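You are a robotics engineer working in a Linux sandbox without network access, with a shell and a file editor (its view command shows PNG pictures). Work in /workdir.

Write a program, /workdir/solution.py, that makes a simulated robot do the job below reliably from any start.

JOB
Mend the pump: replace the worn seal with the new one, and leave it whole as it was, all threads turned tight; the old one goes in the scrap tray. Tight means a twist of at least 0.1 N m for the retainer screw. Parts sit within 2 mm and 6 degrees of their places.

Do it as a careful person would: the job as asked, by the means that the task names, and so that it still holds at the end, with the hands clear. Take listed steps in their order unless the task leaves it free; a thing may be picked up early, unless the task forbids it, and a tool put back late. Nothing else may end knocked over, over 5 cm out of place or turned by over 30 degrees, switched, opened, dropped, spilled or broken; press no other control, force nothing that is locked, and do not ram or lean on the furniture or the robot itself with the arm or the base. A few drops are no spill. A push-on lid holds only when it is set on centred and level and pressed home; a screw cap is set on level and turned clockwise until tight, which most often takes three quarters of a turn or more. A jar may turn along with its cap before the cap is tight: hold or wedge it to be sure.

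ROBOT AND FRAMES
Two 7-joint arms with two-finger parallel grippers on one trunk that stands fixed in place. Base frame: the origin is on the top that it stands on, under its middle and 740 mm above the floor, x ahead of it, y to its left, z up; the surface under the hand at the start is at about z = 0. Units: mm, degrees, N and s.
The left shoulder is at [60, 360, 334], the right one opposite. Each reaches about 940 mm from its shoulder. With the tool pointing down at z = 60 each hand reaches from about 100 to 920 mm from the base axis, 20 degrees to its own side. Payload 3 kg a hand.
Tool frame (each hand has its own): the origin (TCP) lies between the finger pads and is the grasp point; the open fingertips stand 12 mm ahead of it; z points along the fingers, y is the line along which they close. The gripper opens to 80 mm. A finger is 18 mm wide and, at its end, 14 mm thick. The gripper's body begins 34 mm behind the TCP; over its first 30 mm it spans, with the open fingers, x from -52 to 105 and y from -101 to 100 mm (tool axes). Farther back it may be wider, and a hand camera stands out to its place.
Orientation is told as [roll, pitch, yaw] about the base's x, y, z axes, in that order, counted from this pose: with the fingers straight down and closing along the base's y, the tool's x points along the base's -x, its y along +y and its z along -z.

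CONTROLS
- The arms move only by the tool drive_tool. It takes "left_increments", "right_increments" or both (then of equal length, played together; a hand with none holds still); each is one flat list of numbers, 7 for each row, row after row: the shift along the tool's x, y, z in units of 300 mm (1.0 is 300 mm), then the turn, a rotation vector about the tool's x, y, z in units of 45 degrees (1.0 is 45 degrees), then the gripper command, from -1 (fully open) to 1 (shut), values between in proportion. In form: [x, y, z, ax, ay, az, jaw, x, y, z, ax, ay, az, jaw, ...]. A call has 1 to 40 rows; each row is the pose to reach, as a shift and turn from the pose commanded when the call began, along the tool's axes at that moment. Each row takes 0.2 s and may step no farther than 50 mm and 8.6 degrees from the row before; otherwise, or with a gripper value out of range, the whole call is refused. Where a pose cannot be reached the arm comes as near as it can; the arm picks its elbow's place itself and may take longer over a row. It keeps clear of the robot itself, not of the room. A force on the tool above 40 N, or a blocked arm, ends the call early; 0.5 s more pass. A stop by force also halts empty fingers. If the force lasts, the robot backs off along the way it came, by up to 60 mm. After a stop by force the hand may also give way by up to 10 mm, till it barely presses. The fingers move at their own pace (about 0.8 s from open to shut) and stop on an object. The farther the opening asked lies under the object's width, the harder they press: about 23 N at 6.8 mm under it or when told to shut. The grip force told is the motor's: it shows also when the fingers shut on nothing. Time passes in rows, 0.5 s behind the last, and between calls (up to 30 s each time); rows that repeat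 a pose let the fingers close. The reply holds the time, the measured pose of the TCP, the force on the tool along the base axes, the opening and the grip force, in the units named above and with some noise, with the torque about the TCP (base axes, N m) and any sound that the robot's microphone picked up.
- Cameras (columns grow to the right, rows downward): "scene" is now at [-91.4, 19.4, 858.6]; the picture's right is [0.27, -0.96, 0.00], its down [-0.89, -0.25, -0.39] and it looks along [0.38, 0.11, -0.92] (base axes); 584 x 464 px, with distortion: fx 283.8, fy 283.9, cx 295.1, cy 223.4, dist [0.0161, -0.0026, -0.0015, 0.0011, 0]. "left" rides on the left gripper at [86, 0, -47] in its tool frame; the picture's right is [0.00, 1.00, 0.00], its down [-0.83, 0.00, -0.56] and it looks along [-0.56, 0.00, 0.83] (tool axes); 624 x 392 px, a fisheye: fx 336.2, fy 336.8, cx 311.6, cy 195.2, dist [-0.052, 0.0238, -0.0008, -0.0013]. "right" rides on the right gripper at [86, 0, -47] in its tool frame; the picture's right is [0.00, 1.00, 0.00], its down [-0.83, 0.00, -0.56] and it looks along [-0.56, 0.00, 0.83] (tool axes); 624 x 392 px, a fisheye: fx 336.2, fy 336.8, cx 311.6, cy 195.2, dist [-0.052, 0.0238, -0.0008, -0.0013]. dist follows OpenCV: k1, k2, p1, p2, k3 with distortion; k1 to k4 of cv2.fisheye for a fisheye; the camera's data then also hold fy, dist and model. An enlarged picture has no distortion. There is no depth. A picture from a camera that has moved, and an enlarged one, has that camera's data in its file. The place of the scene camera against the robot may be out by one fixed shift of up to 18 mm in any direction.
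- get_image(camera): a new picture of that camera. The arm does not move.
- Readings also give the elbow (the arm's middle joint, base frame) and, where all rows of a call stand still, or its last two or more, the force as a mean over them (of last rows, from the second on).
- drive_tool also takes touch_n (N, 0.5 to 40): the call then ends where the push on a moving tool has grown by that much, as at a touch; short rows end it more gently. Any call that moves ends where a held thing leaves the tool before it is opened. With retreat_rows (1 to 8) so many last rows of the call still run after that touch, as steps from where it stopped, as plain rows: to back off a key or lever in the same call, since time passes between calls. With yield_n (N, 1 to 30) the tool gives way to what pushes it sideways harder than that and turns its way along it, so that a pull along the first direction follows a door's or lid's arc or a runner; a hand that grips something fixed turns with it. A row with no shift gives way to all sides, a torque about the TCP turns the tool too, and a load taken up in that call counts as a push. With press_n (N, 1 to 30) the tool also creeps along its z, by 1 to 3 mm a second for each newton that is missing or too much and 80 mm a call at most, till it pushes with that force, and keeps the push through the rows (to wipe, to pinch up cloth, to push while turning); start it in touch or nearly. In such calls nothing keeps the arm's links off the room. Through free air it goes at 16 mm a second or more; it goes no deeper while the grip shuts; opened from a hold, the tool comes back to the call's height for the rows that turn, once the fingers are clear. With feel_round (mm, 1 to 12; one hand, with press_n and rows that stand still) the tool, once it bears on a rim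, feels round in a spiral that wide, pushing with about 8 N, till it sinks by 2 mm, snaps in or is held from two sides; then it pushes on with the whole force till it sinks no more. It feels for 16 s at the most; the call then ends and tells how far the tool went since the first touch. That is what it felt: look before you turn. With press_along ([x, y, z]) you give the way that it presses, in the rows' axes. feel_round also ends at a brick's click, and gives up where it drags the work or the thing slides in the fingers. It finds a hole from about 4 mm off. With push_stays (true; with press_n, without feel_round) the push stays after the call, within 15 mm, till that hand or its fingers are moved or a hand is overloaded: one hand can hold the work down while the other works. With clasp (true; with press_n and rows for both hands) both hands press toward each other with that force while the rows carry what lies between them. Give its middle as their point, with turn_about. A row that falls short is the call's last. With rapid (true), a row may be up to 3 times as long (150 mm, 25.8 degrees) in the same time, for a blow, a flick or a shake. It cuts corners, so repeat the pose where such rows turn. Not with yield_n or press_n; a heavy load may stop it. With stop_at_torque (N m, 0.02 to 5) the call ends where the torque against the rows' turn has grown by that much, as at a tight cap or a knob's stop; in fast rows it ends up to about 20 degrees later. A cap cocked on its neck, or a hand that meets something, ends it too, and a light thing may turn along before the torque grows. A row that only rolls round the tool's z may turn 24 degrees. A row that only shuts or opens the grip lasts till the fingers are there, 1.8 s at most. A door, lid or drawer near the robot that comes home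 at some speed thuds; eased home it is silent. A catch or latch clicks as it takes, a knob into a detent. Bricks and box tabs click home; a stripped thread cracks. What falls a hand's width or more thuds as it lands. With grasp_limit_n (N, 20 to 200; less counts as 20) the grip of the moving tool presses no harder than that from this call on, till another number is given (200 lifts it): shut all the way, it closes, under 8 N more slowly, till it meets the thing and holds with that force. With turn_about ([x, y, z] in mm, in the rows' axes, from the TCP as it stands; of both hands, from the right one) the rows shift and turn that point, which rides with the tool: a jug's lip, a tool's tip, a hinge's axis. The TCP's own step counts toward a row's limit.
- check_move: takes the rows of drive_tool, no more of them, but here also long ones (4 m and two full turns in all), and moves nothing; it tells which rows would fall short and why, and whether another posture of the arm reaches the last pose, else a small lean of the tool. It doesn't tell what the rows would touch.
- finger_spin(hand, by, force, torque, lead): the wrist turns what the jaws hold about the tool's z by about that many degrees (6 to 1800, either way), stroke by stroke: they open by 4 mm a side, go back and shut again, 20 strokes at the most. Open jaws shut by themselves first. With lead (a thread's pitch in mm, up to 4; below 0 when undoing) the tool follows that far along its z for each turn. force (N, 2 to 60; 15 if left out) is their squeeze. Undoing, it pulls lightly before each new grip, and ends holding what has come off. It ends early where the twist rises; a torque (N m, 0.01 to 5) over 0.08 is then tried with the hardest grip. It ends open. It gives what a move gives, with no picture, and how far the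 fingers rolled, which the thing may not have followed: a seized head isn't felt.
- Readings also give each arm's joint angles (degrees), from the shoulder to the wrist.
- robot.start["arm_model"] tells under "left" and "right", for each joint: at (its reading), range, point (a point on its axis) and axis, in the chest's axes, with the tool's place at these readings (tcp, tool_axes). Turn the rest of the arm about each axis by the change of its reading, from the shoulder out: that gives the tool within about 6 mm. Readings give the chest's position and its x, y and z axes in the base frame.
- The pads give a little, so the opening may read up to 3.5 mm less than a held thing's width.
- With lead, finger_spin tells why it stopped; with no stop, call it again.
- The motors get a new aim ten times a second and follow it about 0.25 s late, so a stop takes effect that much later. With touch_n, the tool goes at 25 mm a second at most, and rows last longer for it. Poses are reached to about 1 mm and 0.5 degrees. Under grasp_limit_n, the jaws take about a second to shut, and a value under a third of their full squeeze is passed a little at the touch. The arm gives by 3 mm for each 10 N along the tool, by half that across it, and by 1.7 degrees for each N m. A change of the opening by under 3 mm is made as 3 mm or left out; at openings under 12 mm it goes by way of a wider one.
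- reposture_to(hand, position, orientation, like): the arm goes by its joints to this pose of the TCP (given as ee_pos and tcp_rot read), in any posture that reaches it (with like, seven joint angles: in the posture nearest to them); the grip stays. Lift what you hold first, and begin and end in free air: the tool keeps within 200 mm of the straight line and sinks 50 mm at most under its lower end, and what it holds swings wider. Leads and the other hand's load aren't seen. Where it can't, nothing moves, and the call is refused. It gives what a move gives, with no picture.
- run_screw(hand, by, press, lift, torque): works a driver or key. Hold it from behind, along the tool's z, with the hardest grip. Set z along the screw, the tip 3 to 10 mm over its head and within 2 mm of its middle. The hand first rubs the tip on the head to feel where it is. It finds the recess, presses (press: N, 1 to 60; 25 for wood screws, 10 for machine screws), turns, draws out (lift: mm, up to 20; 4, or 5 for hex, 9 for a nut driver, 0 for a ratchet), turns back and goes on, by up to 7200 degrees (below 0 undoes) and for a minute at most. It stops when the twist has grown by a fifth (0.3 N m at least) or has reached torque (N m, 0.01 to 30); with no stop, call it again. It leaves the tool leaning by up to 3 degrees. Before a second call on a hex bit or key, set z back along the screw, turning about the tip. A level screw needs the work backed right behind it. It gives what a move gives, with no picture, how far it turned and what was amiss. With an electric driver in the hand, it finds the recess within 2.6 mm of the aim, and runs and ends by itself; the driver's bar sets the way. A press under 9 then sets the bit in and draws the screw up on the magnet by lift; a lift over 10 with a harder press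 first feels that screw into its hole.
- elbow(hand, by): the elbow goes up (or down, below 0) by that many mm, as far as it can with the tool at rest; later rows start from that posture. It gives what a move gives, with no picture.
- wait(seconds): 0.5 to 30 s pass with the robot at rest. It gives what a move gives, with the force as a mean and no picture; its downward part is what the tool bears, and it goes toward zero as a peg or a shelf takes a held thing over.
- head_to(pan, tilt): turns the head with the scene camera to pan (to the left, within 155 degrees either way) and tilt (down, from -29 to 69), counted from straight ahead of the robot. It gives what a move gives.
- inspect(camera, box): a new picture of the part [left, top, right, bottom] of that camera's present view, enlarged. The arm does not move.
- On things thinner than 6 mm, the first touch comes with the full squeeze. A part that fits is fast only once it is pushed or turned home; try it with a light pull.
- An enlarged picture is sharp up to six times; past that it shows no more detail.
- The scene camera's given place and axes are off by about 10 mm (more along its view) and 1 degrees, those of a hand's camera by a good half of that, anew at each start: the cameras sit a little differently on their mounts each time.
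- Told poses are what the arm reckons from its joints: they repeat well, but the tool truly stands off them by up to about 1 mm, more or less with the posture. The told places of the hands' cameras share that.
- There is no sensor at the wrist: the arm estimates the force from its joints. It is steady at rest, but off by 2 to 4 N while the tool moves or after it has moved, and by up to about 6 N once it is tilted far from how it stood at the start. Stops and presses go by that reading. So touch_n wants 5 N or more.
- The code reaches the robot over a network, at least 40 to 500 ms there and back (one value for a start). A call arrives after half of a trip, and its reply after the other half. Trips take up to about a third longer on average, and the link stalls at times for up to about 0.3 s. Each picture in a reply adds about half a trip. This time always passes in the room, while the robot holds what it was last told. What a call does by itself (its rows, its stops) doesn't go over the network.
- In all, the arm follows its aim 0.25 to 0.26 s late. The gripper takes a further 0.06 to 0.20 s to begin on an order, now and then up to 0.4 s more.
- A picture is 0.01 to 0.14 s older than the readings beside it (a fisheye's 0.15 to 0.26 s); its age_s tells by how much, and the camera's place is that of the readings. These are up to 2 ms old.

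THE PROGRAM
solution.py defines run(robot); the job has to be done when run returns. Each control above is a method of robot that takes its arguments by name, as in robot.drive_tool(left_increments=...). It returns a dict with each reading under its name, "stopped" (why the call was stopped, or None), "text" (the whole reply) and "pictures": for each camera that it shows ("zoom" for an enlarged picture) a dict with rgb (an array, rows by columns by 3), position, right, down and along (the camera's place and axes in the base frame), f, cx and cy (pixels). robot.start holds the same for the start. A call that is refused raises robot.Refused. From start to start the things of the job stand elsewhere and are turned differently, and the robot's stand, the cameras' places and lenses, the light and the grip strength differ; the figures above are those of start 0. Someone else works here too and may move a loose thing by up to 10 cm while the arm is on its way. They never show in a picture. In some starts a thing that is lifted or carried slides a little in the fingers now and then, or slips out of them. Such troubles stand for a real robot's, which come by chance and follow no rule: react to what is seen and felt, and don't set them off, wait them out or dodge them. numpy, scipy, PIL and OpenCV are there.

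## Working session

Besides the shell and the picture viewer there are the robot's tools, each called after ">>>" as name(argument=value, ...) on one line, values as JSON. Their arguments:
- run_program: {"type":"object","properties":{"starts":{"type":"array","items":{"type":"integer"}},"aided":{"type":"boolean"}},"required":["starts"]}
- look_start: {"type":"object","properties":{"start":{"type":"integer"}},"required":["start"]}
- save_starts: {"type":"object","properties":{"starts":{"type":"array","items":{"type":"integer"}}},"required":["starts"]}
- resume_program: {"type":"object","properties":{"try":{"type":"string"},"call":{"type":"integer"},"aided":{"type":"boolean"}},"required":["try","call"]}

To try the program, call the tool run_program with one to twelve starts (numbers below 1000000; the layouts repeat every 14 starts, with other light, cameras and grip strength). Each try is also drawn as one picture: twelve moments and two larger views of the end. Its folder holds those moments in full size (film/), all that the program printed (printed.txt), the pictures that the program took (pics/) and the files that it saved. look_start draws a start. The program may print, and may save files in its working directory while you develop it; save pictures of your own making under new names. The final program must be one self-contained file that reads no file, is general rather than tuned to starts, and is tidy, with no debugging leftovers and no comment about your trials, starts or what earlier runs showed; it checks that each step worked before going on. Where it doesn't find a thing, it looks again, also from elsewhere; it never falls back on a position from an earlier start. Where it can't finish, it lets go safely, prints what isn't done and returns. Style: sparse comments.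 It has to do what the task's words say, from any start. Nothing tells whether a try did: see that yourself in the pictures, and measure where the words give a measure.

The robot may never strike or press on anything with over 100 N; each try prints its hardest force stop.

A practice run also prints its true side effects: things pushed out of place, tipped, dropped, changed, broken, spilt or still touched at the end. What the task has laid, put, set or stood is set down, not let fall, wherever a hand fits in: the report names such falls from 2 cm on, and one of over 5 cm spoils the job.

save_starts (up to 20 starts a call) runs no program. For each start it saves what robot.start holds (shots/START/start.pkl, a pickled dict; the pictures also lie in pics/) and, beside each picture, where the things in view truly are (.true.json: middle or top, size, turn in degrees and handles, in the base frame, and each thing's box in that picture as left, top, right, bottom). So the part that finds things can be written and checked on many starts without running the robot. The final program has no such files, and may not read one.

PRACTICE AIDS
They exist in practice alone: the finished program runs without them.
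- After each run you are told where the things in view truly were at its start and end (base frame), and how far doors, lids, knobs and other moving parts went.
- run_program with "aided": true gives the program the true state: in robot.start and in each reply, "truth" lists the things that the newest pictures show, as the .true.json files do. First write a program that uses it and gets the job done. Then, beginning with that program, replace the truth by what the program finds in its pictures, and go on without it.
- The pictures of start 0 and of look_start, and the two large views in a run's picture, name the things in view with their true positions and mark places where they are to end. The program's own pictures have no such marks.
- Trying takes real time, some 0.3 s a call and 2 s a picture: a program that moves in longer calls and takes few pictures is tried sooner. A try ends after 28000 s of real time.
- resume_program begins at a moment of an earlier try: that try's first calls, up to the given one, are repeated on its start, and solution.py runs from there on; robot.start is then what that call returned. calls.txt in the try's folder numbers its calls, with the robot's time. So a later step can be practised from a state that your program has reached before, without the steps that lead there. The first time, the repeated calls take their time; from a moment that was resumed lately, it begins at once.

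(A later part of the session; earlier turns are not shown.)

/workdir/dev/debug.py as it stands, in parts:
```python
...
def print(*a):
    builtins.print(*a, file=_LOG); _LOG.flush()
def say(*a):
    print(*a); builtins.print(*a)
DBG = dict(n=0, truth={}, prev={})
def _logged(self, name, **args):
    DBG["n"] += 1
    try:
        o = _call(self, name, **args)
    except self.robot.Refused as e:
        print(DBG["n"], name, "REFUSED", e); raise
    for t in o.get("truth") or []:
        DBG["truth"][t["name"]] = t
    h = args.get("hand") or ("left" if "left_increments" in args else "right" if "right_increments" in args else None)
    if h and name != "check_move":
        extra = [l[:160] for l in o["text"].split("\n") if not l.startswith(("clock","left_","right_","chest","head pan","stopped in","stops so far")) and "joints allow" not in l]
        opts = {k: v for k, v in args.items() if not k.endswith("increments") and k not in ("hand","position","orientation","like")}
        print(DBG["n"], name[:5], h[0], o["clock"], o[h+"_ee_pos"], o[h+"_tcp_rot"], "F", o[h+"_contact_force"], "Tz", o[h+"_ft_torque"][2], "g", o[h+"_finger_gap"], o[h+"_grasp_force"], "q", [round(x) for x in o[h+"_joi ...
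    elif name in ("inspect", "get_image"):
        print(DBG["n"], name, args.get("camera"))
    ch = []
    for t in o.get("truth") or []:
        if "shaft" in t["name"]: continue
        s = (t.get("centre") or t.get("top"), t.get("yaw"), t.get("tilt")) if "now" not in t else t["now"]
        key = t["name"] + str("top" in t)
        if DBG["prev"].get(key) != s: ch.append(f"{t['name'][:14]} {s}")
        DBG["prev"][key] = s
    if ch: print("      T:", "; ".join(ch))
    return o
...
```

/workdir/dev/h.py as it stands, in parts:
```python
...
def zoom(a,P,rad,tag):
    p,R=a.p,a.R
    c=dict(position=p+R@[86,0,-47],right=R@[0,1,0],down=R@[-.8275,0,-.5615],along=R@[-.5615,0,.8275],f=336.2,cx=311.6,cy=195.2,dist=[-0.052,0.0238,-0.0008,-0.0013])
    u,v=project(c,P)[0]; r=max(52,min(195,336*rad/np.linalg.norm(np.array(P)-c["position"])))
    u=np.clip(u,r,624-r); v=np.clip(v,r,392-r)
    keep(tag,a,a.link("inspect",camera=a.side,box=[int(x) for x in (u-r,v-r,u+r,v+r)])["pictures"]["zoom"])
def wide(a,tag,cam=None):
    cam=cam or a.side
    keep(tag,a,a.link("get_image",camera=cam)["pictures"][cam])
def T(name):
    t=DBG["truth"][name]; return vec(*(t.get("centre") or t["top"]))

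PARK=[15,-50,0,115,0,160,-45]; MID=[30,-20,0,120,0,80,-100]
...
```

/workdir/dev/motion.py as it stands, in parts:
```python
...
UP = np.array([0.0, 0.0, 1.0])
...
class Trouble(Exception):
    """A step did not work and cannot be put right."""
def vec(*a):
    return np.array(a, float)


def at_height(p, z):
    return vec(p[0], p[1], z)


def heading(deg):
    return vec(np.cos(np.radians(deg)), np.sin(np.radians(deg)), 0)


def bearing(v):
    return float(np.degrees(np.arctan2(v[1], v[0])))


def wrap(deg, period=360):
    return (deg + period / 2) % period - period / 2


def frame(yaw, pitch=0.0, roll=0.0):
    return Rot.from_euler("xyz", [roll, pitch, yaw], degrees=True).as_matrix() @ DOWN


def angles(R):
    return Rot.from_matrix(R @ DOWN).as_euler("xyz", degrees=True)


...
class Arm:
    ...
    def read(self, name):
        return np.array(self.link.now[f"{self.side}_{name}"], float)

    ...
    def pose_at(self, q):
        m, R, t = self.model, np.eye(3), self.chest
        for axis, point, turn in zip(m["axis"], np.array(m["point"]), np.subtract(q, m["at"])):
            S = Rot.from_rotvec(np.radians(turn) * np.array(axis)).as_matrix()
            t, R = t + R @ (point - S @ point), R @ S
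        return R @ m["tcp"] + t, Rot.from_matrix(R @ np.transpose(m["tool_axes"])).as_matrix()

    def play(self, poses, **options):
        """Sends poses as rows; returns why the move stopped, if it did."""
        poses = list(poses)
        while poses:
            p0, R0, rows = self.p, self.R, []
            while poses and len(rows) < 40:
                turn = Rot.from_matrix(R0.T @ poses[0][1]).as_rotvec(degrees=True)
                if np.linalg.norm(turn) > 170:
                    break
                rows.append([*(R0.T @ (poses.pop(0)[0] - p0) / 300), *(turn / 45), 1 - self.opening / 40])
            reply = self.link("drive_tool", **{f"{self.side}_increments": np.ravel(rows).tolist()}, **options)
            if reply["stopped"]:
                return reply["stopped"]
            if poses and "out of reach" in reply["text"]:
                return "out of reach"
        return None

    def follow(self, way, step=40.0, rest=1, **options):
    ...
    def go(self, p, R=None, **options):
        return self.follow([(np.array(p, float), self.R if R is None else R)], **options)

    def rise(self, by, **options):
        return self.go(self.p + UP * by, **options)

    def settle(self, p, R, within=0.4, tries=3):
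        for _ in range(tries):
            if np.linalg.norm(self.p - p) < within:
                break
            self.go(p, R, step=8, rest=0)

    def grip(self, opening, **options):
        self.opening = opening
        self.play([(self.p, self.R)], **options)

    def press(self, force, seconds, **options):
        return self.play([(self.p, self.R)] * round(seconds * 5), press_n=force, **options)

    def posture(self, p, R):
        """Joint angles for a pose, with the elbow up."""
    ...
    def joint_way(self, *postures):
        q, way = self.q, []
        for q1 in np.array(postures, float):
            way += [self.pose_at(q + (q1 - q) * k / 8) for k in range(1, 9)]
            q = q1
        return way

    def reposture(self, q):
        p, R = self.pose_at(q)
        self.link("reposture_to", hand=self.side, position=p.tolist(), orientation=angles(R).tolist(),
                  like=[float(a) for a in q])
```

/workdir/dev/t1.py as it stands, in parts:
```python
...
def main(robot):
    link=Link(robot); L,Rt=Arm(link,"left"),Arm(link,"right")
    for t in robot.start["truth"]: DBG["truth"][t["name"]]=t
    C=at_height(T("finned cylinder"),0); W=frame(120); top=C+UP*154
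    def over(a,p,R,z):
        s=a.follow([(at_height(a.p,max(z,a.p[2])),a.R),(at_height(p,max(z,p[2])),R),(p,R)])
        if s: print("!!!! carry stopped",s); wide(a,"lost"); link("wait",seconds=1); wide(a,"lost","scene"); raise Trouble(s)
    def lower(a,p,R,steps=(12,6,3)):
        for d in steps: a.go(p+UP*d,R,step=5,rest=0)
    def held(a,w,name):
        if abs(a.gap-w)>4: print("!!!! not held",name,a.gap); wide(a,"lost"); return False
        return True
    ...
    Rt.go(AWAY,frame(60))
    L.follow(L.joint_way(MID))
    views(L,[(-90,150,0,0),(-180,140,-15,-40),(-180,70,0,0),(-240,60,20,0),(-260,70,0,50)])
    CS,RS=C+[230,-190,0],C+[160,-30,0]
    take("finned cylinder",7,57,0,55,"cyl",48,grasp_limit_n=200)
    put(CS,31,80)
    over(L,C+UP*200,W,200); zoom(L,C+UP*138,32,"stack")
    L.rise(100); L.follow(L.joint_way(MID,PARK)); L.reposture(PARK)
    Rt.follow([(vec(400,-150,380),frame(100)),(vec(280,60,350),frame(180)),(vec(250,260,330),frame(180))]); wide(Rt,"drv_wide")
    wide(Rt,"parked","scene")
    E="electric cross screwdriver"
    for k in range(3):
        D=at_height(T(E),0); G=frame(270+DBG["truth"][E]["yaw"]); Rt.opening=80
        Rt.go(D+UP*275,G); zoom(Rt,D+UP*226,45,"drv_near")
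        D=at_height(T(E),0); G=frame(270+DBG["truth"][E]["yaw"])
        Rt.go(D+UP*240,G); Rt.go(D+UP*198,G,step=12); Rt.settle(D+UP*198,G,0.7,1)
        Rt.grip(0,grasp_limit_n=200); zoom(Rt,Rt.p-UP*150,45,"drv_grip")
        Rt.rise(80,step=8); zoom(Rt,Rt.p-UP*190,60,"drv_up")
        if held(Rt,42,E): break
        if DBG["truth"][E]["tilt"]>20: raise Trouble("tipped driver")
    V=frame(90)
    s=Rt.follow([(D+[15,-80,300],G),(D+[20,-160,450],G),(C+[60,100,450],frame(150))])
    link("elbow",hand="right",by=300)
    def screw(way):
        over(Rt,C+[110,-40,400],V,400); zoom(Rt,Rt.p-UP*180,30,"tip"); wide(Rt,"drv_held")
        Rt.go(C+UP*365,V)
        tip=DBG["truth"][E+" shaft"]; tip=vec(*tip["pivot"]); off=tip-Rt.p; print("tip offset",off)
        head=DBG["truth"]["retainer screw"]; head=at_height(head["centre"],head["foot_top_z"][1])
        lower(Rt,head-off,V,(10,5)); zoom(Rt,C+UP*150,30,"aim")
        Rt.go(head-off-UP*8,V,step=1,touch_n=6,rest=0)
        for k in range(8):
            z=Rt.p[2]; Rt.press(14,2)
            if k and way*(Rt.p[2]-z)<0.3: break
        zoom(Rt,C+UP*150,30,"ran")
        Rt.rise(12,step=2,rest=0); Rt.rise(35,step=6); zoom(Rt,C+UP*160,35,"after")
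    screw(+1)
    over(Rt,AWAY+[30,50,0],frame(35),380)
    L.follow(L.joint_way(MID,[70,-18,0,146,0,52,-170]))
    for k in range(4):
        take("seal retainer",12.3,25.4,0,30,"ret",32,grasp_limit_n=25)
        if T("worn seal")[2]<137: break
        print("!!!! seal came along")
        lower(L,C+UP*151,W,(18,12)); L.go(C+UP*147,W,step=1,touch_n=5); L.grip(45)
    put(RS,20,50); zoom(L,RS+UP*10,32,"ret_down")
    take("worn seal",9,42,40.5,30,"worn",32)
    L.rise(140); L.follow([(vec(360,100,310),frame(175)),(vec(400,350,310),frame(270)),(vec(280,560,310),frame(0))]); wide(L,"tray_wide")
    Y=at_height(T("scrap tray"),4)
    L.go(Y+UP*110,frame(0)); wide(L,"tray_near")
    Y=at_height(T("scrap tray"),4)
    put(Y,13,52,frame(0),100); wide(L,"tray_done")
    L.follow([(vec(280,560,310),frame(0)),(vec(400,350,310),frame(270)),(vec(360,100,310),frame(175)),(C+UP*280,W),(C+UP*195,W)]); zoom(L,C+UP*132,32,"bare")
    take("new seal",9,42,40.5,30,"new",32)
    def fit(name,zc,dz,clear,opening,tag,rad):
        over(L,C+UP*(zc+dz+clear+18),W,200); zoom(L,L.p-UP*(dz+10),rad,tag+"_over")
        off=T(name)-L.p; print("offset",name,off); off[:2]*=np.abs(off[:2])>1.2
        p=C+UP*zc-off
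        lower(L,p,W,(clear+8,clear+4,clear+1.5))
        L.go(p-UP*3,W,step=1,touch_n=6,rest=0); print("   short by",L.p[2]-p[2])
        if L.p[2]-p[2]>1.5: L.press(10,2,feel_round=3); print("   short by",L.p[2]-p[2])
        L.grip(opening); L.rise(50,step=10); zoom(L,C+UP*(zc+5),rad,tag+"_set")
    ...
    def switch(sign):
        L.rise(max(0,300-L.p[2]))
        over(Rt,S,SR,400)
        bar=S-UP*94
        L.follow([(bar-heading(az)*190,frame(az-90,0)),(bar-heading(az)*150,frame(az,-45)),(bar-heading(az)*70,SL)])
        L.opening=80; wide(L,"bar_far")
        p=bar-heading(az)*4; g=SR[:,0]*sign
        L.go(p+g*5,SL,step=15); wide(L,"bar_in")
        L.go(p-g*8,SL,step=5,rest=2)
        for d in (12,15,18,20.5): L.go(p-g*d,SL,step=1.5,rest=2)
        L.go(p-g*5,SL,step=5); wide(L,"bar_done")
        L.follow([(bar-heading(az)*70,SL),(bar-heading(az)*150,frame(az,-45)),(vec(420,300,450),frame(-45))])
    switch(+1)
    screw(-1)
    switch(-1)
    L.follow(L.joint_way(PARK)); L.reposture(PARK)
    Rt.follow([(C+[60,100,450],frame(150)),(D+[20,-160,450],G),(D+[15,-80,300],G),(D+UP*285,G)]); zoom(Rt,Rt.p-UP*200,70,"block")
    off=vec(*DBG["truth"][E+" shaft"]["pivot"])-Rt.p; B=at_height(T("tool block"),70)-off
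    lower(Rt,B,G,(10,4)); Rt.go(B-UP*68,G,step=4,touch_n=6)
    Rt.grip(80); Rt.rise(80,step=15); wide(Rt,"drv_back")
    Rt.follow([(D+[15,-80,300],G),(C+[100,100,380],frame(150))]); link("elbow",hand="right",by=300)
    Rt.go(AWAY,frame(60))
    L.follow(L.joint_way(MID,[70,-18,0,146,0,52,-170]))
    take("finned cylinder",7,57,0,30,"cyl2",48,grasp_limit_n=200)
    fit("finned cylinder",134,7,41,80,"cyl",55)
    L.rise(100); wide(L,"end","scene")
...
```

View /workdir/pics/m.png

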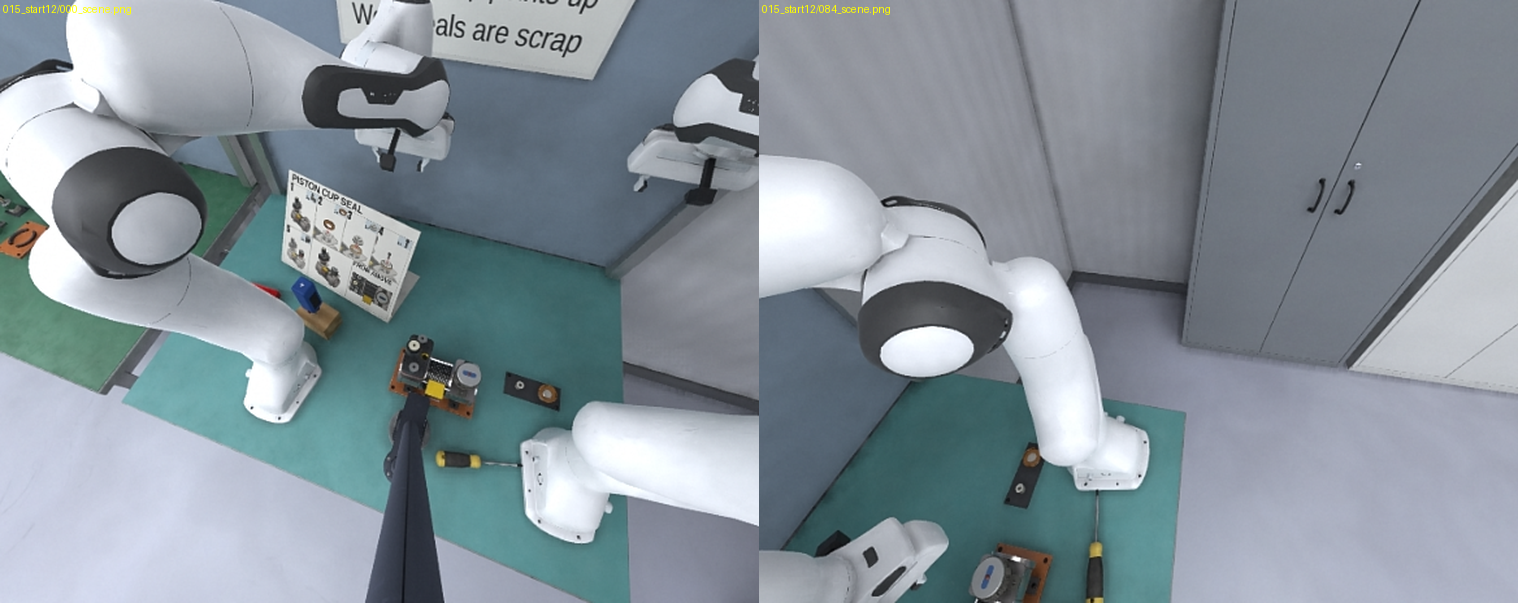

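```bash
cd /workdir && python3 - <<'E'
s=open('dev/motion.py').read()
s+='''
    def straighten(self):
        q = self.posture(self.p, self.R)
        if np.abs(q - self.q).max() > 14:
            try:
                self.link("reposture_to", hand=self.side, position=self.p.tolist(), orientation=angles(self.R).tolist(), like=q.tolist())
            except self.link.robot.Refused:
                pass

    def swing(self, *poses):
        """A long move by way of the joints, with the elbow up."""
        self.straighten()
        q, way = self.posture(self.p, self.R), []
        for pose in poses:
            q1 = self.posture(*pose)
            way += [self.pose_at(q + (q1 - q) * k / 8) for k in range(1, 8)] + [pose]
            q = q1
        stopped = self.follow(way)
        if not stopped:
            self.straighten()
        return stopped
'''
open('dev/motion.py','w').write(s)
E
cat > dev/x.py <<'E'
def check(a,poses):
    p0,R0,rows=a.p,a.R,[]
    for p,R in poses: rows+=[*(R0.T@(p-p0)/300),*(Rot.from_matrix(R0.T@R).as_rotvec(degrees=True)/45),1-a.opening/40]
    return a.link("check_move",**{a.side+"_increments":[float(x) for x in rows]})["text"]
def main(link,L,Rt):
    C=at_height(T("finned cylinder"),0); W=frame(120); top=C+UP*154; TR=DBG["truth"]
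    rng=np.random.default_rng(int(abs(L.p[1])*10))
    def ok(a,s,p):
        if s or np.linalg.norm(a.p-p)>6:
            say("!!!! carry stopped",DBG["n"],str(s)[:90],np.round(a.p-p)); wide(a,"lost"); link("wait",seconds=1); wide(a,"lost"); wide(a,"lost","scene"); raise Trouble("carry")
    def over(a,p,R,z):
        ok(a,a.follow([(at_height(a.p,max(z,a.p[2])),a.R),(at_height(p,max(z,p[2])),R),(p,R)]),p)
    def swing(a,*poses): ok(a,a.swing(*poses),poses[-1][0])
    def lower(a,p,R,steps=(12,6,3)):
        for d in steps: a.go(p+UP*d,R,step=5,rest=0)
    def held(a,w,name):
        if abs(a.gap-w)>4 or a.read("grasp_force")<2.5: say("!!!! not held",DBG["n"],name,a.gap); wide(a,"lost"); return False
        return True
    def take(name,dz,w,opening,lift,tag,rad,R=W,**grip):
        for k in range(3):
            L.opening=min(80,w+18); t0=T(name)
            over(L,T(name)+UP*100-R[:,2]*dz,R,200); wide(L,tag+"_wide")
            L.go(T(name)+UP*45-R[:,2]*dz,R); zoom(L,T(name),rad,tag+"_near")
            if TR[name]["tilt"]>20: raise Trouble("tipped "+name)
            p=T(name)-R[:,2]*dz
            L.go(p+UP*4,R,step=12,rest=0); L.go(p,R,step=4,rest=0); L.settle(p,R,0.6,1)
            if np.linalg.norm(T(name)-t0)>3: say("!!!! moved",DBG["n"],name,T(name)-t0)
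            L.grip(opening,**grip)
            s=L.rise(10,step=1.5,rest=0) or L.rise(lift-10,step=6)
            if s: say("!!!! lift",DBG["n"],name,s[:90])
            zoom(L,L.p-UP*(dz+10),rad+15,tag+"_up")
            if held(L,w,name): return
        raise Trouble(name)
    def put(p,dz,opening,R=W,z=200):
        over(L,p+UP*(dz+10),R,z)
        L.go(p+UP*(dz-4),R,step=1.5,touch_n=5,rest=0)
        L.grip(opening); L.rise(50,step=12)
    AWAY=(vec(480,-420,400),frame(35)); LW=L.pose_at([25,-25,0,125,0,80,0]); LP=(C+[20,0,280],W)
    swing(Rt,AWAY)
    swing(L,L.pose_at(MID),LP)
    CS,RS=C+[240,-130,0],C+[150,-20,0]
    take("finned cylinder",7,57,0,55,"cyl",48,grasp_limit_n=200)
    put(CS,31,80)
    over(L,C+UP*200,W,200); zoom(L,C+UP*138,32,"stack")
    L.rise(100); L.follow(L.joint_way(MID,PARK)); L.reposture(PARK)
    Rt.follow([(vec(400,-150,380),frame(100)),(vec(280,60,350),frame(180)),(vec(250,260,330),frame(180))]); wide(Rt,"drv_wide")
    E="electric cross screwdriver"
    for k in range(3):
        D=at_height(T(E),0); G=frame(270+TR[E]["yaw"]); Rt.opening=80
        Rt.go(D+UP*275,G); zoom(Rt,D+UP*226,45,"drv_near")
        if np.linalg.norm(at_height(T(E),0)-D)>3: say("!!!! driver moved",T(E)-D)
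        D=at_height(T(E),0); G=frame(270+TR[E]["yaw"])
        Rt.go(D+UP*240,G); Rt.go(D+UP*198,G,step=12); Rt.settle(D+UP*198,G,0.7,1)
        Rt.grip(0,grasp_limit_n=200)
        s=Rt.rise(80,step=8); zoom(Rt,Rt.p-UP*190,60,"drv_up")
        if s: say("!!!! lift",DBG["n"],E,s[:90])
        if held(Rt,42,E): break
        if TR[E]["tilt"]>20: raise Trouble("tipped driver")
    V=frame(90)
    Rt.straighten()
    ok(Rt,Rt.follow([(D+[15,-80,300],G)]),D+[15,-80,300]); Rt.straighten()
    ok(Rt,Rt.follow([(D+[20,-160,450],G),(C+[80,100,450],frame(150)),(C+[130,-40,450],V)]),C+[130,-40,450]); Rt.straighten()
    def screw(way):
        swing(Rt,(C+[130,-40,400],V)); zoom(Rt,Rt.p-UP*180,30,"tip"); wide(Rt,"drv_held")
        Rt.go(C+UP*375,V); zoom(Rt,C+UP*160,30,"aim0")
        tip=vec(*TR[E+" shaft"]["pivot"]); off=tip-Rt.p; say("tip offset",off.round(1))
        head=TR["retainer screw"]; head=at_height(head["centre"],head["foot_top_z"][1])
        lower(Rt,head-off,V,(10,4)); zoom(Rt,C+UP*150,30,"aim")
        Rt.go(head-off-UP*8,V,step=1,touch_n=6,rest=0); zs=[Rt.p[2]]
        for k in range(6):
            z=Rt.p[2]; Rt.press(14,2); zs.append((float(Rt.p[2]),float(Rt.read("ft_torque")[2]),link.now["text"].count("click")))
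            if k>1 and way*(Rt.p[2]-z)<0.3: break
        zoom(Rt,C+UP*150,30,"ran")
        Rt.rise(12,step=2,rest=0); Rt.rise(35,step=6); zoom(Rt,C+UP*160,35,"after")
        say("screw",zs,TR["retainer screw"]["foot_top_z"])
    screw(+1)
    swing(Rt,(C+[130,-40,400],V),AWAY)
    L.follow(L.joint_way(MID)); swing(L,LP)
    L.opening=44; L.go(C+UP*196,W); zoom(L,C+UP*139,32,"ret_near")
    p=C+UP*152.5; res=[]
    stuck=lambda: T("worn seal")[2]>135.5
    for k in range(16):
        L.go(p+UP*4,W,step=12,rest=0); L.go(p,W,step=4,rest=0)
        L.grip(0,grasp_limit_n=25); p0=L.p; v=int(rng.integers(6))
        if v==0: L.rise(7,step=1.5)
        if v==1: L.play([(p0+UP*12,W)]*2)
        if v==2: L.rise(7,step=0.35)
        if v==3: L.play([(p0+UP*i*0.8,frame(120+(8,-8)[i%2])) for i in range(1,9)]+[(p0+UP*7,W)]*2,rapid=True)
        if v==4: L.play([(p0+UP*i*0.6+W[:,1]*(1,1,-1,-1)[i%4],W) for i in range(1,12)]+[(p0+UP*7,W)]*2)
        if v==5: L.play([(p0+UP*i*1.2+W[:,1]*0.8,W) for i in range(0,6)]+[(p0+UP*7,W)]*2)
        r=f"v{v}"
        if stuck():
            r+=f"S{TR['worn seal']['tilt']}"
            for m in rng.permutation(list("wljr")):
                if m=="w": link("wait",seconds=4)
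                if m=="l": L.play([(p0+UP*2,W)]*2+[(p0+UP*2+W[:,1]*d,W) for d in (1.5,1.5,-1.5,-1.5)*2]+[(p0+UP*d,W) for d in (2,3,4,5.5,7,7)])
                if m=="j": L.play([(p0+UP*d,W) for d in (4,4,14,4,14,4,14,7,7)])
                if m=="r": L.play([(p0+UP*7,frame(120+d)) for d in (12,-12)*3+(0,0)],rapid=True)
                r+=m
                if not stuck(): r+="!"; break
        res.append(r)
        if not stuck() and (k>=5 or TR["seal retainer"]["tilt"]>2): break
        L.go(p0-UP*3,W,step=1.2,touch_n=5,rest=0); L.grip(36)
    say(" ".join(res))
    L.rise(22,step=6); zoom(L,L.p-UP*22,47,"ret_up"); held(L,25,"ret")
    put(RS,21.5,50); zoom(L,RS+UP*10,32,"ret_down")
    take("worn seal",9,42,40.5,30,"worn",32)
    def polar(az,r,z): return at_height(L.shoulder+heading(az)*r,z)
    def leaning(az,lean,yaw): return Rot.from_rotvec(heading(az+90)*lean,degrees=True).as_matrix()@frame(yaw)
    L.rise(140); swing(L,(polar(-20,380,320),frame(-60)),(polar(50,320,320),leaning(50,10,0))); wide(L,"tray_wide")
    Y=at_height(T("scrap tray"),4); az=bearing(Y-L.shoulder); Y=Y+heading(az)*10; r=np.linalg.norm((Y-L.shoulder)[:2])
    YR=leaning(az,max(0,(320-r)/4),0)
    ok(L,L.go(Y+UP*110,YR),Y+UP*110); wide(L,"tray_near")
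    put(Y,13,52,YR,100); wide(L,"tray_done")
    L.go(polar(50,320,320),leaning(50,10,0)); swing(L,(polar(-20,380,320),frame(-60)),(C+[20,0,320],W)); L.go(C+UP*195,W); zoom(L,C+UP*132,32,"bare")
    N=T("new seal"); L.go(C+[60,-120,215],frame(150))
    for lean in (0,13,20):
        NR=frame(185,-lean)
        if check(L,[(N+UP*z,NR) for z in (180,110,55,9)]).startswith("every"): break
    take("new seal",8.5,42,40.5,30,"new",32,NR)
    def fit(name,zc,dz,clear,opening,tag,rad,R=W):
        over(L,C+UP*(zc+dz+clear+18),R,200); zoom(L,L.p-UP*(dz+10),rad,tag+"_over")
        if "cyl" in name: R=frame(120-wrap(TR[name]["yaw"]+90))
        off=T(name)-L.p; s=[tag,off.round(1),TR[name]["tilt"]]; off[:2]*=np.abs(off[:2])>1.2
        p=C+UP*zc-off
        lower(L,p,R,(clear+8,clear+4,clear+1.5))
        L.go(p-UP*3,R,step=1,touch_n=6,rest=0); s.append(round(L.p[2]-p[2],1))
        if L.p[2]-p[2]>1.5:
            zoom(L,L.p-UP*(dz+10),rad,tag+"_short"); L.press(12,2); s.append(round(L.p[2]-p[2],1))
        if L.p[2]-p[2]>1.5: L.press(10,2,feel_round=2); s.append(round(L.p[2]-p[2],1))
        L.grip(opening); L.rise(50,step=10); zoom(L,C+UP*(zc+5),rad,tag+"_set"); say(*s,T(name)-C,TR[name]["tilt"])
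    L.rise(200-L.p[2]); L.go(C+[50,-120,205],frame(150,-lean))
    fit("new seal",134,9,6,56,"new",40,frame(120,-lean))
    take("seal retainer",13,25.4,0,30,"ret2",32,grasp_limit_n=25)
    fit("seal retainer",138.8,12.3,12,45,"ret",40)
    S=vec(430,-170,490); az=bearing(S-L.shoulder); SR=frame(az+90); SL=frame(az,-88); B="way bar (green end pushed in: it drives in; red: o"
    def switch(sign):
        bar=S-UP*92
        swing(L,(bar-heading(az)*130,SL)); swing(Rt,(S,SR))
        L.opening=80; L.go(bar-heading(az)*60,SL); wide(L,"bar_far"); zoom(L,bar,50,"bar_zoom")
        g=SR[:,0]*sign; p=vec(*TR[B]["centre"])-g*5-UP*3-heading(az)*4; print("bar",p-bar)
        L.go(p+g*3,SL,step=15); wide(L,"bar_in")
        L.go(p-g*8,SL,step=5,rest=0)
        L.go(p-g*25,SL,step=1.5,touch_n=12,rest=0); say("switch",round((p-L.p)@g,1),link.now["text"].count("click"),TR[B]["now"],L.read("contact_force"))
        L.go(p-g*5,SL,step=5); L.go(bar-heading(az)*60,SL); zoom(L,bar,50,"bar_done")
        L.go(bar-heading(az)*130,SL); swing(L,LW)
    L.rise(100); swing(L,LW)
    switch(+1)
    screw(-1)
    swing(Rt,(C+[130,-40,400],V),AWAY)
    switch(-1)
    L.follow(L.joint_way(PARK)); L.reposture(PARK)
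    swing(Rt,(C+[80,100,450],frame(150)))
    ok(Rt,Rt.follow([(D+[20,-160,450],G),(D+[15,-80,300],G),(D+UP*285,G)]),D+UP*285); zoom(Rt,Rt.p-UP*200,70,"block")
    off=vec(*TR[E+" shaft"]["pivot"])-Rt.p; K=at_height(T("tool block"),70)-off
    lower(Rt,K,G,(10,4)); zoom(Rt,Rt.p-UP*195,40,"block2"); Rt.go(K-UP*68,G,step=4,touch_n=8); say("driver down",Rt.p-K)
    Rt.grip(80); Rt.rise(80,step=15); wide(Rt,"drv_back")
    Rt.go(D+[15,-80,320],G); swing(Rt,(C+[100,100,400],frame(150)),AWAY)
    L.follow(L.joint_way(MID)); swing(L,LP)
    take("finned cylinder",7,57,0,30,"cyl2",48,grasp_limit_n=200)
    fit("finned cylinder",134,7,41,80,"cyl",55)
    L.rise(100); wide(L,"end")
E
cp dev/x.py dev/t2.py; cat dev/motion.py dev/debug.py dev/h.py dev/x.py > solution.py; sed -i 's/\[-500:\]/[-250:]/' solution.py dev/h.py
```

```text
(no output)
```

>>> run_program(starts=[14,16,17,18,20,23,25,26], aided=true)

```text
start 14: the program ran to its end; ended at 516 s after 286 calls; force stops 0; side effects: none; picture: runs/016_start14/film.png
truly, at the start (base frame, mm): new seal middle [250.0, -260.0, 20.0], turned -90.0 degrees; finned cylinder middle [190.0, -40.0, 134.0], turned -90.0 degrees; scrap tray top [250.0, 600.0, 4.0], turned 180.0 degrees; cup seal leaflet middle [483.0, 404.0, 133.0], turned -93.0 degrees; electric cross screwdriver middle [211.0, 390.0, 159.0], turned -90.0 degrees; tool block middle [210.0, 390.0, 35.0], turned -90.0 degrees
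truly, at the end (base frame, mm): finned cylinder middle [191.0, -39.0, 138.0], turned -90.0 degrees; worn seal middle [257.0, 609.0, 8.0], turned 148.0 degrees; scrap tray top [250.0, 602.0, 4.0], turned -180.0 degrees; returned twin pump middle [182.0, 21.0, 120.0], turned -90.0 degrees; cross screwdriver middle [159.0, -224.0, 15.0], turned -97.0 degrees; electric cross screwdriver middle [208.0, 390.0, 159.0], turned -89.0 degrees
truly, parts that move: way bar (green end pushed in: it drives in; red: o slides from -5 (shut) to 5 (open) mm: -5 at the start, -5 to -5 on the way, -5 at the end; electric cross screwdriver shaft turns from 0 (shut) to 360 (open) degrees: -0 at the start, -0 to 5342.2 on the way, 5342.2 at the end
tip offset [-2.000e-01  1.000e-01 -1.916e+02]
screw [np.float64(339.5), (342.2, -0.02, 0), (344.7, -0.07, 0), (344.7, -0.08, 0)] [130.0, 156.0]
v2 v3S1j! v2 v3S0lwjr v4 v1S1rwj!
new [ 0.4 -0.6 -9.3] 0 -1.6 [  0.   0. 134.] 0
ret [ -0.1  -0.2 -13.7] 0 6.4 0.7 [  0.   0. 139.] 0
switch 1.2 0 -5.0 [-6.5  1.1  0.3]
tip offset [  -0.6   -1.3 -191.4]
screw [np.float64(345.6), (344.5, -1.0, 0), (344.5, -1.06, 1), (344.5, -1.03, 0)] [130.0, 156.0]
switch -14.7 0 -5.0 [-6.6  2.5 -0.2]
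driver down [ -0.1   0.1 -63.4]
cyl [ 0.3 -0.5 -6.9] 0 4.0 4.0 3.9 [  1.   1. 138.] 0

start 16: the program ran to its end; ended at 475 s after 284 calls; force stops 0; side effects: none; picture: runs/016_start16/film.png
truly, at the start (base frame, mm): new seal middle [250.0, -310.0, 20.0], turned -90.0 degrees; finned cylinder middle [190.0, -90.0, 134.0], turned -90.0 degrees; scrap tray top [250.0, 550.0, 4.0], turned 180.0 degrees; cup seal leaflet middle [473.0, 410.0, 133.0], turned -89.0 degrees; electric cross screwdriver middle [211.0, 340.0, 159.0], turned -90.0 degrees; tool block middle [210.0, 340.0, 35.0], turned -90.0 degrees
truly, at the end (base frame, mm): finned cylinder middle [190.0, -92.0, 138.0], turned -90.0 degrees; worn seal middle [256.0, 559.0, 8.0], turned 150.0 degrees; scrap tray top [250.0, 554.0, 4.0], turned 180.0 degrees; returned twin pump middle [181.0, -31.0, 120.0], turned -90.0 degrees; cross screwdriver middle [162.0, -285.0, 15.0], turned -90.0 degrees
truly, parts that move: way bar (green end pushed in: it drives in; red: o slides from -5 (shut) to 5 (open) mm: -5 at the start, -5 to -5 on the way, -5 at the end; electric cross screwdriver shaft turns from 0 (shut) to 360 (open) degrees: 0 at the start, 0 to 4828.5 on the way, 4828.5 at the end
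tip offset [ 1.000e-01  2.000e+00 -1.914e+02]
screw [np.float64(339.6), (341.0, -0.07, 0), (344.5, -0.02, 0), (344.5, -0.02, 0)] [130.0, 156.0]
v5 v3S0rl! v5S1rjwl v1S0wrjl v0 v0
new [  0.1   1.4 -10.7] 0 -0.8 [  0.   0. 134.] 0
ret [  0.5   0.4 -14.7] 1 5.9 -0.1 [  1.   0. 139.] 0
switch 0.1 0 -5.0 [-2.   0.4 -0.7]
tip offset [  -0.3    1.8 -191.2]
screw [np.float64(345.5), (344.5, -1.08, 1), (344.5, -1.0, 0), (344.5, -0.99, 0)] [130.0, 156.0]
switch 11.0 0 -5.0 [-1.3  0.3  0.5]
driver down [ 0.  -0.4 -9.4]
cyl [ 0.3  0.6 -7.6] 0 3.9 3.8 3.9 [  0.  -2. 138.] 1

start 17: the program ran to its end; ended at 588 s after 283 calls; force stops 0; side effects: none; picture: runs/016_start17/film.png
truly, at the start (base frame, mm): new seal middle [250.0, -260.0, 20.0], turned -90.0 degrees; finned cylinder middle [190.0, -40.0, 134.0], turned -90.0 degrees; scrap tray top [250.0, 600.0, 4.0], turned 180.0 degrees; cup seal leaflet middle [492.0, 430.0, 133.0], turned -96.0 degrees; electric cross screwdriver middle [211.0, 390.0, 159.0], turned -90.0 degrees
truly, at the end (base frame, mm): finned cylinder middle [191.0, -39.0, 138.0], turned -90.0 degrees; worn seal middle [256.0, 608.0, 8.0], turned 146.0 degrees; scrap tray top [250.0, 600.0, 4.0], turned 180.0 degrees; returned twin pump middle [182.0, 21.0, 120.0], turned -90.0 degrees; cross screwdriver middle [180.0, -251.0, 15.0], turned -89.0 degrees
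truly, parts that move: way bar (green end pushed in: it drives in; red: o slides from -5 (shut) to 5 (open) mm: -5 at the start, -5 to -5 on the way, -5 at the end; electric cross screwdriver shaft turns from 0 (shut) to 360 (open) degrees: -0 at the start, -0 to 6425.5 on the way, 6425.5 at the end
tip offset [  -1.6    0.7 -192.1]
screw [np.float64(339.4), (342.2, -0.33, 0), (345.2, -0.3, 0), (345.2, -0.25, 0)] [130.0, 156.0]
v0 v1 v3S0wljr v1S6j! v4S0wlr! v3
new [-0.1 -0.5 -9. ] 0 -0.3 [  0.   0. 134.] 0
ret [ -0.3  -0.3 -13.2] 1 0.6 [  0.   0. 139.] 0
switch 1.9 0 -5.0 [-2.1  0.8  0.6]
tip offset [  -0.5   -0.3 -192. ]
screw [np.float64(345.5), (345.4, -1.33, 1), (345.4, -1.27, 0), (345.4, -1.18, 0)] [130.0, 156.0]
switch -11.2 0 -5.0 [-1.3  1.5  0.8]
driver down [  0.3   0.9 -63.4]
cyl [-0.4  0.2 -6.2] 0 4.2 4.2 4.0 [  1.   1. 138.] 1

start 18: the program ran to its end; ended at 304 s after 182 calls; force stops 0; side effects: rs block power is still touched; picture: runs/016_start18/film.png
truly, at the start (base frame, mm): new seal middle [250.0, -260.0, 20.0], turned -90.0 degrees; finned cylinder middle [190.0, -40.0, 134.0], turned -90.0 degrees; cup seal leaflet middle [514.0, 377.0, 133.0], turned -100.0 degrees; electric cross screwdriver middle [211.0, 390.0, 159.0], turned -90.0 degrees; tool block middle [210.0, 390.0, 35.0], turned -90.0 degrees
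truly, at the end (base frame, mm): new seal middle [190.0, -40.0, 134.0], turned -155.0 degrees; seal retainer middle [190.0, -40.0, 139.0], turned -90.0 degrees; finned cylinder middle [430.0, -171.0, 24.0], turned -90.0 degrees; retainer screw middle [190.0, -40.0, 143.0], turned 6.0 degrees; worn seal middle [255.0, 608.0, 8.0], turned 149.0 degrees; scrap tray top [250.0, 600.0, 4.0], turned 180.0 degrees; electric cross screwdriver middle [480.0, -421.0, 360.0], turned 125.0 degrees; way bar (green end pushed in: it drives in; red: o middle [476.0, -423.0, 309.0], slid to -5.0 (shut -5.0, open 5.0); electric cross screwdriver shaft middle [480.0, -419.0, 256.0], turned to 5854.5 degrees (shut 0.0, open 360.0); cup seal leaflet middle [514.0, 377.0, 133.0], turned -100.0 degrees
truly, parts that move: way bar (green end pushed in: it drives in; red: o slides from -5 (shut) to 5 (open) mm: -5 at the start, -5 to -5 on the way, -5 at the end; electric cross screwdriver shaft turns from 0 (shut) to 360 (open) degrees: -0 at the start, -0 to 5854.5 on the way, 5854.5 at the end
tip offset [-3.000e-01  1.000e-01 -1.924e+02]
screw [np.float64(340.4), (342.9, -0.04, 0), (345.2, 0.06, 0), (345.2, 0.08, 0)] [130.0, 156.0]
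v0S0jrlw v5 v3 v2 v1 v1
new [-0.2 -0.4 -7.5] 0 0.2 [  0.   0. 134.] 0
ret [  0.1  -0.1 -12.8] 0 0.6 [  0.   0. 139.] 0
solution.py:144: RuntimeWarning: invalid value encountered in arccos
  seed = np.clip([sign * az, 0, 0, 130, 0, 50 + np.degrees(np.arccos(-R[2, 2])), twist], low + 1, high - 1)
    raise ValueError("Initial guess is outside of provided bounds")
ValueError: Initial guess is outside of provided bounds

start 20: the program ran to its end; ended at 339 s after 195 calls; force stops 0; side effects: rs block power is still touched; picture: runs/016_start20/film.png
truly, at the start (base frame, mm): new seal middle [250.0, -260.0, 20.0], turned -90.0 degrees; finned cylinder middle [190.0, -40.0, 134.0], turned -90.0 degrees; scrap tray top [250.0, 600.0, 4.0], turned -180.0 degrees; cup seal leaflet middle [478.0, 365.0, 133.0], turned -103.0 degrees; electric cross screwdriver middle [211.0, 390.0, 159.0], turned -90.0 degrees
truly, at the end (base frame, mm): new seal middle [190.0, -40.0, 134.0], turned -155.0 degrees; seal retainer middle [190.0, -41.0, 139.0], turned -91.0 degrees; finned cylinder middle [430.0, -170.0, 24.0], turned -90.0 degrees; retainer screw middle [190.0, -40.0, 143.0], turned -114.0 degrees; worn seal middle [257.0, 609.0, 8.0], turned 149.0 degrees; scrap tray top [250.0, 602.0, 4.0], turned -180.0 degrees; electric cross screwdriver middle [481.0, -419.0, 361.0], turned 125.0 degrees; way bar (green end pushed in: it drives in; red: o middle [477.0, -421.0, 310.0], slid to -5.0 (shut -5.0, open 5.0); electric cross screwdriver shaft middle [481.0, -418.0, 257.0], turned to 5466.9 degrees (shut 0.0, open 360.0); cup seal leaflet middle [478.0, 365.0, 133.0], turned -103.0 degrees
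truly, parts that move: way bar (green end pushed in: it drives in; red: o slides from -5 (shut) to 5 (open) mm: -5 at the start, -5 to -5 on the way, -5 at the end; electric cross screwdriver shaft turns from 0 (shut) to 360 (open) degrees: -0 at the start, -0 to 5466.9 on the way, 5466.9 at the end
tip offset [  -0.4    1.3 -192.2]
screw [np.float64(340.3), (342.3, 0.02, 0), (344.9, -0.02, 0), (344.9, -0.19, 0)] [130.0, 156.0]
v5S0wrjl v3 v0S0wjlr v1S0lwrj v5S0jlwr v4S8l!
new [-0.1 -0.3 -8.3] 1 -0.3 [  0.   0. 134.] 0
ret [ -0.3  -0.1 -13.7] 0 5.8 -0.1 [  0.  -1. 139.] 0
solution.py:144: RuntimeWarning: invalid value encountered in arccos
  seed = np.clip([sign * az, 0, 0, 130, 0, 50 + np.degrees(np.arccos(-R[2, 2])), twist], low + 1, high - 1)
    raise ValueError("Initial guess is outside of provided bounds")
ValueError: Initial guess is outside of provided bounds

start 23: the program ran to its end; ended at 480 s after 274 calls; force stops 0; side effects: none; picture: runs/016_start23/film.png
truly, at the start (base frame, mm): new seal middle [250.0, -260.0, 20.0], turned -90.0 degrees; finned cylinder middle [190.0, -40.0, 134.0], turned -90.0 degrees; scrap tray top [250.0, 600.0, 4.0], turned -180.0 degrees; cup seal leaflet middle [519.0, 352.0, 133.0], turned -89.0 degrees; electric cross screwdriver middle [211.0, 390.0, 159.0], turned -90.0 degrees; way bar (green end pushed in: it drives in; red: o middle [216.0, 390.0, 108.0], slid to -5.0 (shut -5.0, open 5.0); tool block middle [210.0, 390.0, 35.0], turned -90.0 degrees
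truly, at the end (base frame, mm): finned cylinder middle [190.0, -40.0, 138.0], turned -90.0 degrees; worn seal middle [257.0, 608.0, 8.0], turned 148.0 degrees; scrap tray top [250.0, 600.0, 4.0], turned -180.0 degrees; returned twin pump middle [181.0, 20.0, 120.0], turned -90.0 degrees; cross screwdriver middle [75.0, -193.0, 15.0], turned -88.0 degrees; electric cross screwdriver middle [212.0, 388.0, 159.0], turned -90.0 degrees
truly, parts that move: way bar (green end pushed in: it drives in; red: o slides from -5 (shut) to 5 (open) mm: -5 at the start, -5 to -5 on the way, -5 at the end; electric cross screwdriver shaft turns from 0 (shut) to 360 (open) degrees: -0 at the start, -0 to 4187.1 on the way, 4187.1 at the end
tip offset [   0.4    0.2 -193.1]
screw [np.float64(339.7), (342.4, 0.0, 0), (345.8, 0.02, 0), (345.8, 0.04, 0)] [130.0, 156.0]
v3 v2 v0 v2 v1 v0
new [ 0.2 -0.3 -9.1] 0 -0.7 [  0.   0. 134.] 0
ret [ -0.1   0.8 -14.1] 0 0.1 [  0.   0. 139.] 0
switch -0.1 0 -5.0 [-0.5  2.1 -1. ]
tip offset [   0.7    0.9 -192.1]
screw [np.float64(346.0), (346.0, -1.26, 1), (346.0, -1.17, 0), (346.0, -1.07, 0)] [130.0, 156.0]
switch 12.2 0 -5.0 [ 1.   1.2 -0.7]
driver down [ -0.8   0.1 -63.7]
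cyl [-0.8  0.7 -7.4] 0 4.0 4.0 3.7 [  0.   0. 138.] 0

start 25: the program ran to its end; ended at 325 s after 178 calls; force stops 0; side effects: rs block power is still touched; picture: runs/016_start25/film.png
truly, at the start (base frame, mm): new seal middle [250.0, -310.0, 20.0], turned -90.0 degrees; finned cylinder middle [190.0, -90.0, 134.0], turned -90.0 degrees; cup seal leaflet middle [522.0, 214.0, 133.0], turned -77.0 degrees
truly, at the end (base frame, mm): new seal middle [190.0, -90.0, 134.0], turned -155.0 degrees; seal retainer middle [190.0, -90.0, 139.0], turned -91.0 degrees; finned cylinder middle [430.0, -221.0, 24.0], turned -90.0 degrees; retainer screw middle [190.0, -90.0, 143.0], turned 14.0 degrees; worn seal middle [256.0, 560.0, 8.0], turned 150.0 degrees; scrap tray top [250.0, 555.0, 4.0], turned 180.0 degrees; electric cross screwdriver middle [480.0, -420.0, 361.0], turned 125.0 degrees; way bar (green end pushed in: it drives in; red: o middle [476.0, -423.0, 311.0], slid to -5.0 (shut -5.0, open 5.0); electric cross screwdriver shaft middle [480.0, -420.0, 257.0], turned to 5960.8 degrees (shut 0.0, open 360.0); returned twin pump middle [181.0, -30.0, 120.0], turned -90.0 degrees; cup seal leaflet middle [522.0, 214.0, 133.0], turned -77.0 degrees
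truly, parts that move: way bar (green end pushed in: it drives in; red: o slides from -5 (shut) to 5 (open) mm: -5 at the start, -5 to -5 on the way, -5 at the end; electric cross screwdriver shaft turns from 0 (shut) to 360 (open) degrees: -0 at the start, -0 to 5960.8 on the way, 5960.8 at the end
tip offset [   0.4    0.  -192.7]
screw [np.float64(340.0), (341.7, 0.03, 0), (344.9, 0.02, 0), (344.9, 0.01, 0)] [130.0, 156.0]
v0 v4 v4 v0 v4 v5
new [-0.6  0.3 -8.8] 1 -2.0 [  0.   0. 134.] 0
ret [  0.4   0.  -13.2] 0 0.0 [  0.   0. 139.] 0
solution.py:144: RuntimeWarning: invalid value encountered in arccos
  seed = np.clip([sign * az, 0, 0, 130, 0, 50 + np.degrees(np.arccos(-R[2, 2])), twist], low + 1, high - 1)
    raise ValueError("Initial guess is outside of provided bounds")
ValueError: Initial guess is outside of provided bounds

start 26: the program ran to its end; ended at 274 s after 151 calls; force stops 0; side effects: rs block power is still touched; picture: runs/016_start26/film.png
truly, at the start (base frame, mm): new seal middle [200.0, -310.0, 20.0], turned -90.0 degrees; finned cylinder middle [140.0, -90.0, 134.0], turned -90.0 degrees; cup seal leaflet middle [404.0, 323.0, 133.0], turned -104.0 degrees
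truly, at the end (base frame, mm): new seal middle [200.0, -310.0, 20.0], turned -90.0 degrees; seal retainer middle [289.0, -110.0, 8.0], turned -84.0 degrees; finned cylinder middle [379.0, -219.0, 24.0], turned -90.0 degrees; retainer screw middle [288.0, -110.0, 13.0], turned -30.0 degrees; worn seal middle [203.0, 556.0, 8.0], turned 157.0 degrees; scrap tray top [200.0, 555.0, 4.0], turned 180.0 degrees; electric cross screwdriver middle [479.0, -422.0, 361.0], turned 125.0 degrees; way bar (green end pushed in: it drives in; red: o middle [474.0, -425.0, 311.0], slid to -5.0 (shut -5.0, open 5.0); electric cross screwdriver shaft middle [477.0, -423.0, 258.0], turned to 5649.3 degrees (shut 0.0, open 360.0); returned twin pump middle [131.0, -30.0, 120.0], turned -90.0 degrees; cross screwdriver middle [-8.0, -177.0, 15.0], turned -75.0 degrees
truly, parts that move: electric cross screwdriver shaft turns from 0 (shut) to 360 (open) degrees: -0 at the start, -0 to 5649.3 on the way, 5649.3 at the end; way bar (green end pushed in: it drives in; red: o slides from -5 (shut) to 5 (open) mm: -5 at the start, -5 to -5 on the way, -5 at the end
tip offset [  -0.2   -4.4 -191.7]
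screw [np.float64(338.7), (342.2, -0.13, 0), (344.5, -0.12, 0), (344.5, -0.13, 0)] [130.0, 156.0]
v2S0rjlw v1 v3S0ljwr v2S0lwjr v1 v4
!!!! carry stopped 147 None [-22. 137.  81.]
st"); wide(a,"lost","scene"); raise Trouble("carry")
                                                                                                                                                    ^^^^^^^^^^^^^^^^^^^^^^
<run_path>.Trouble: carry
```

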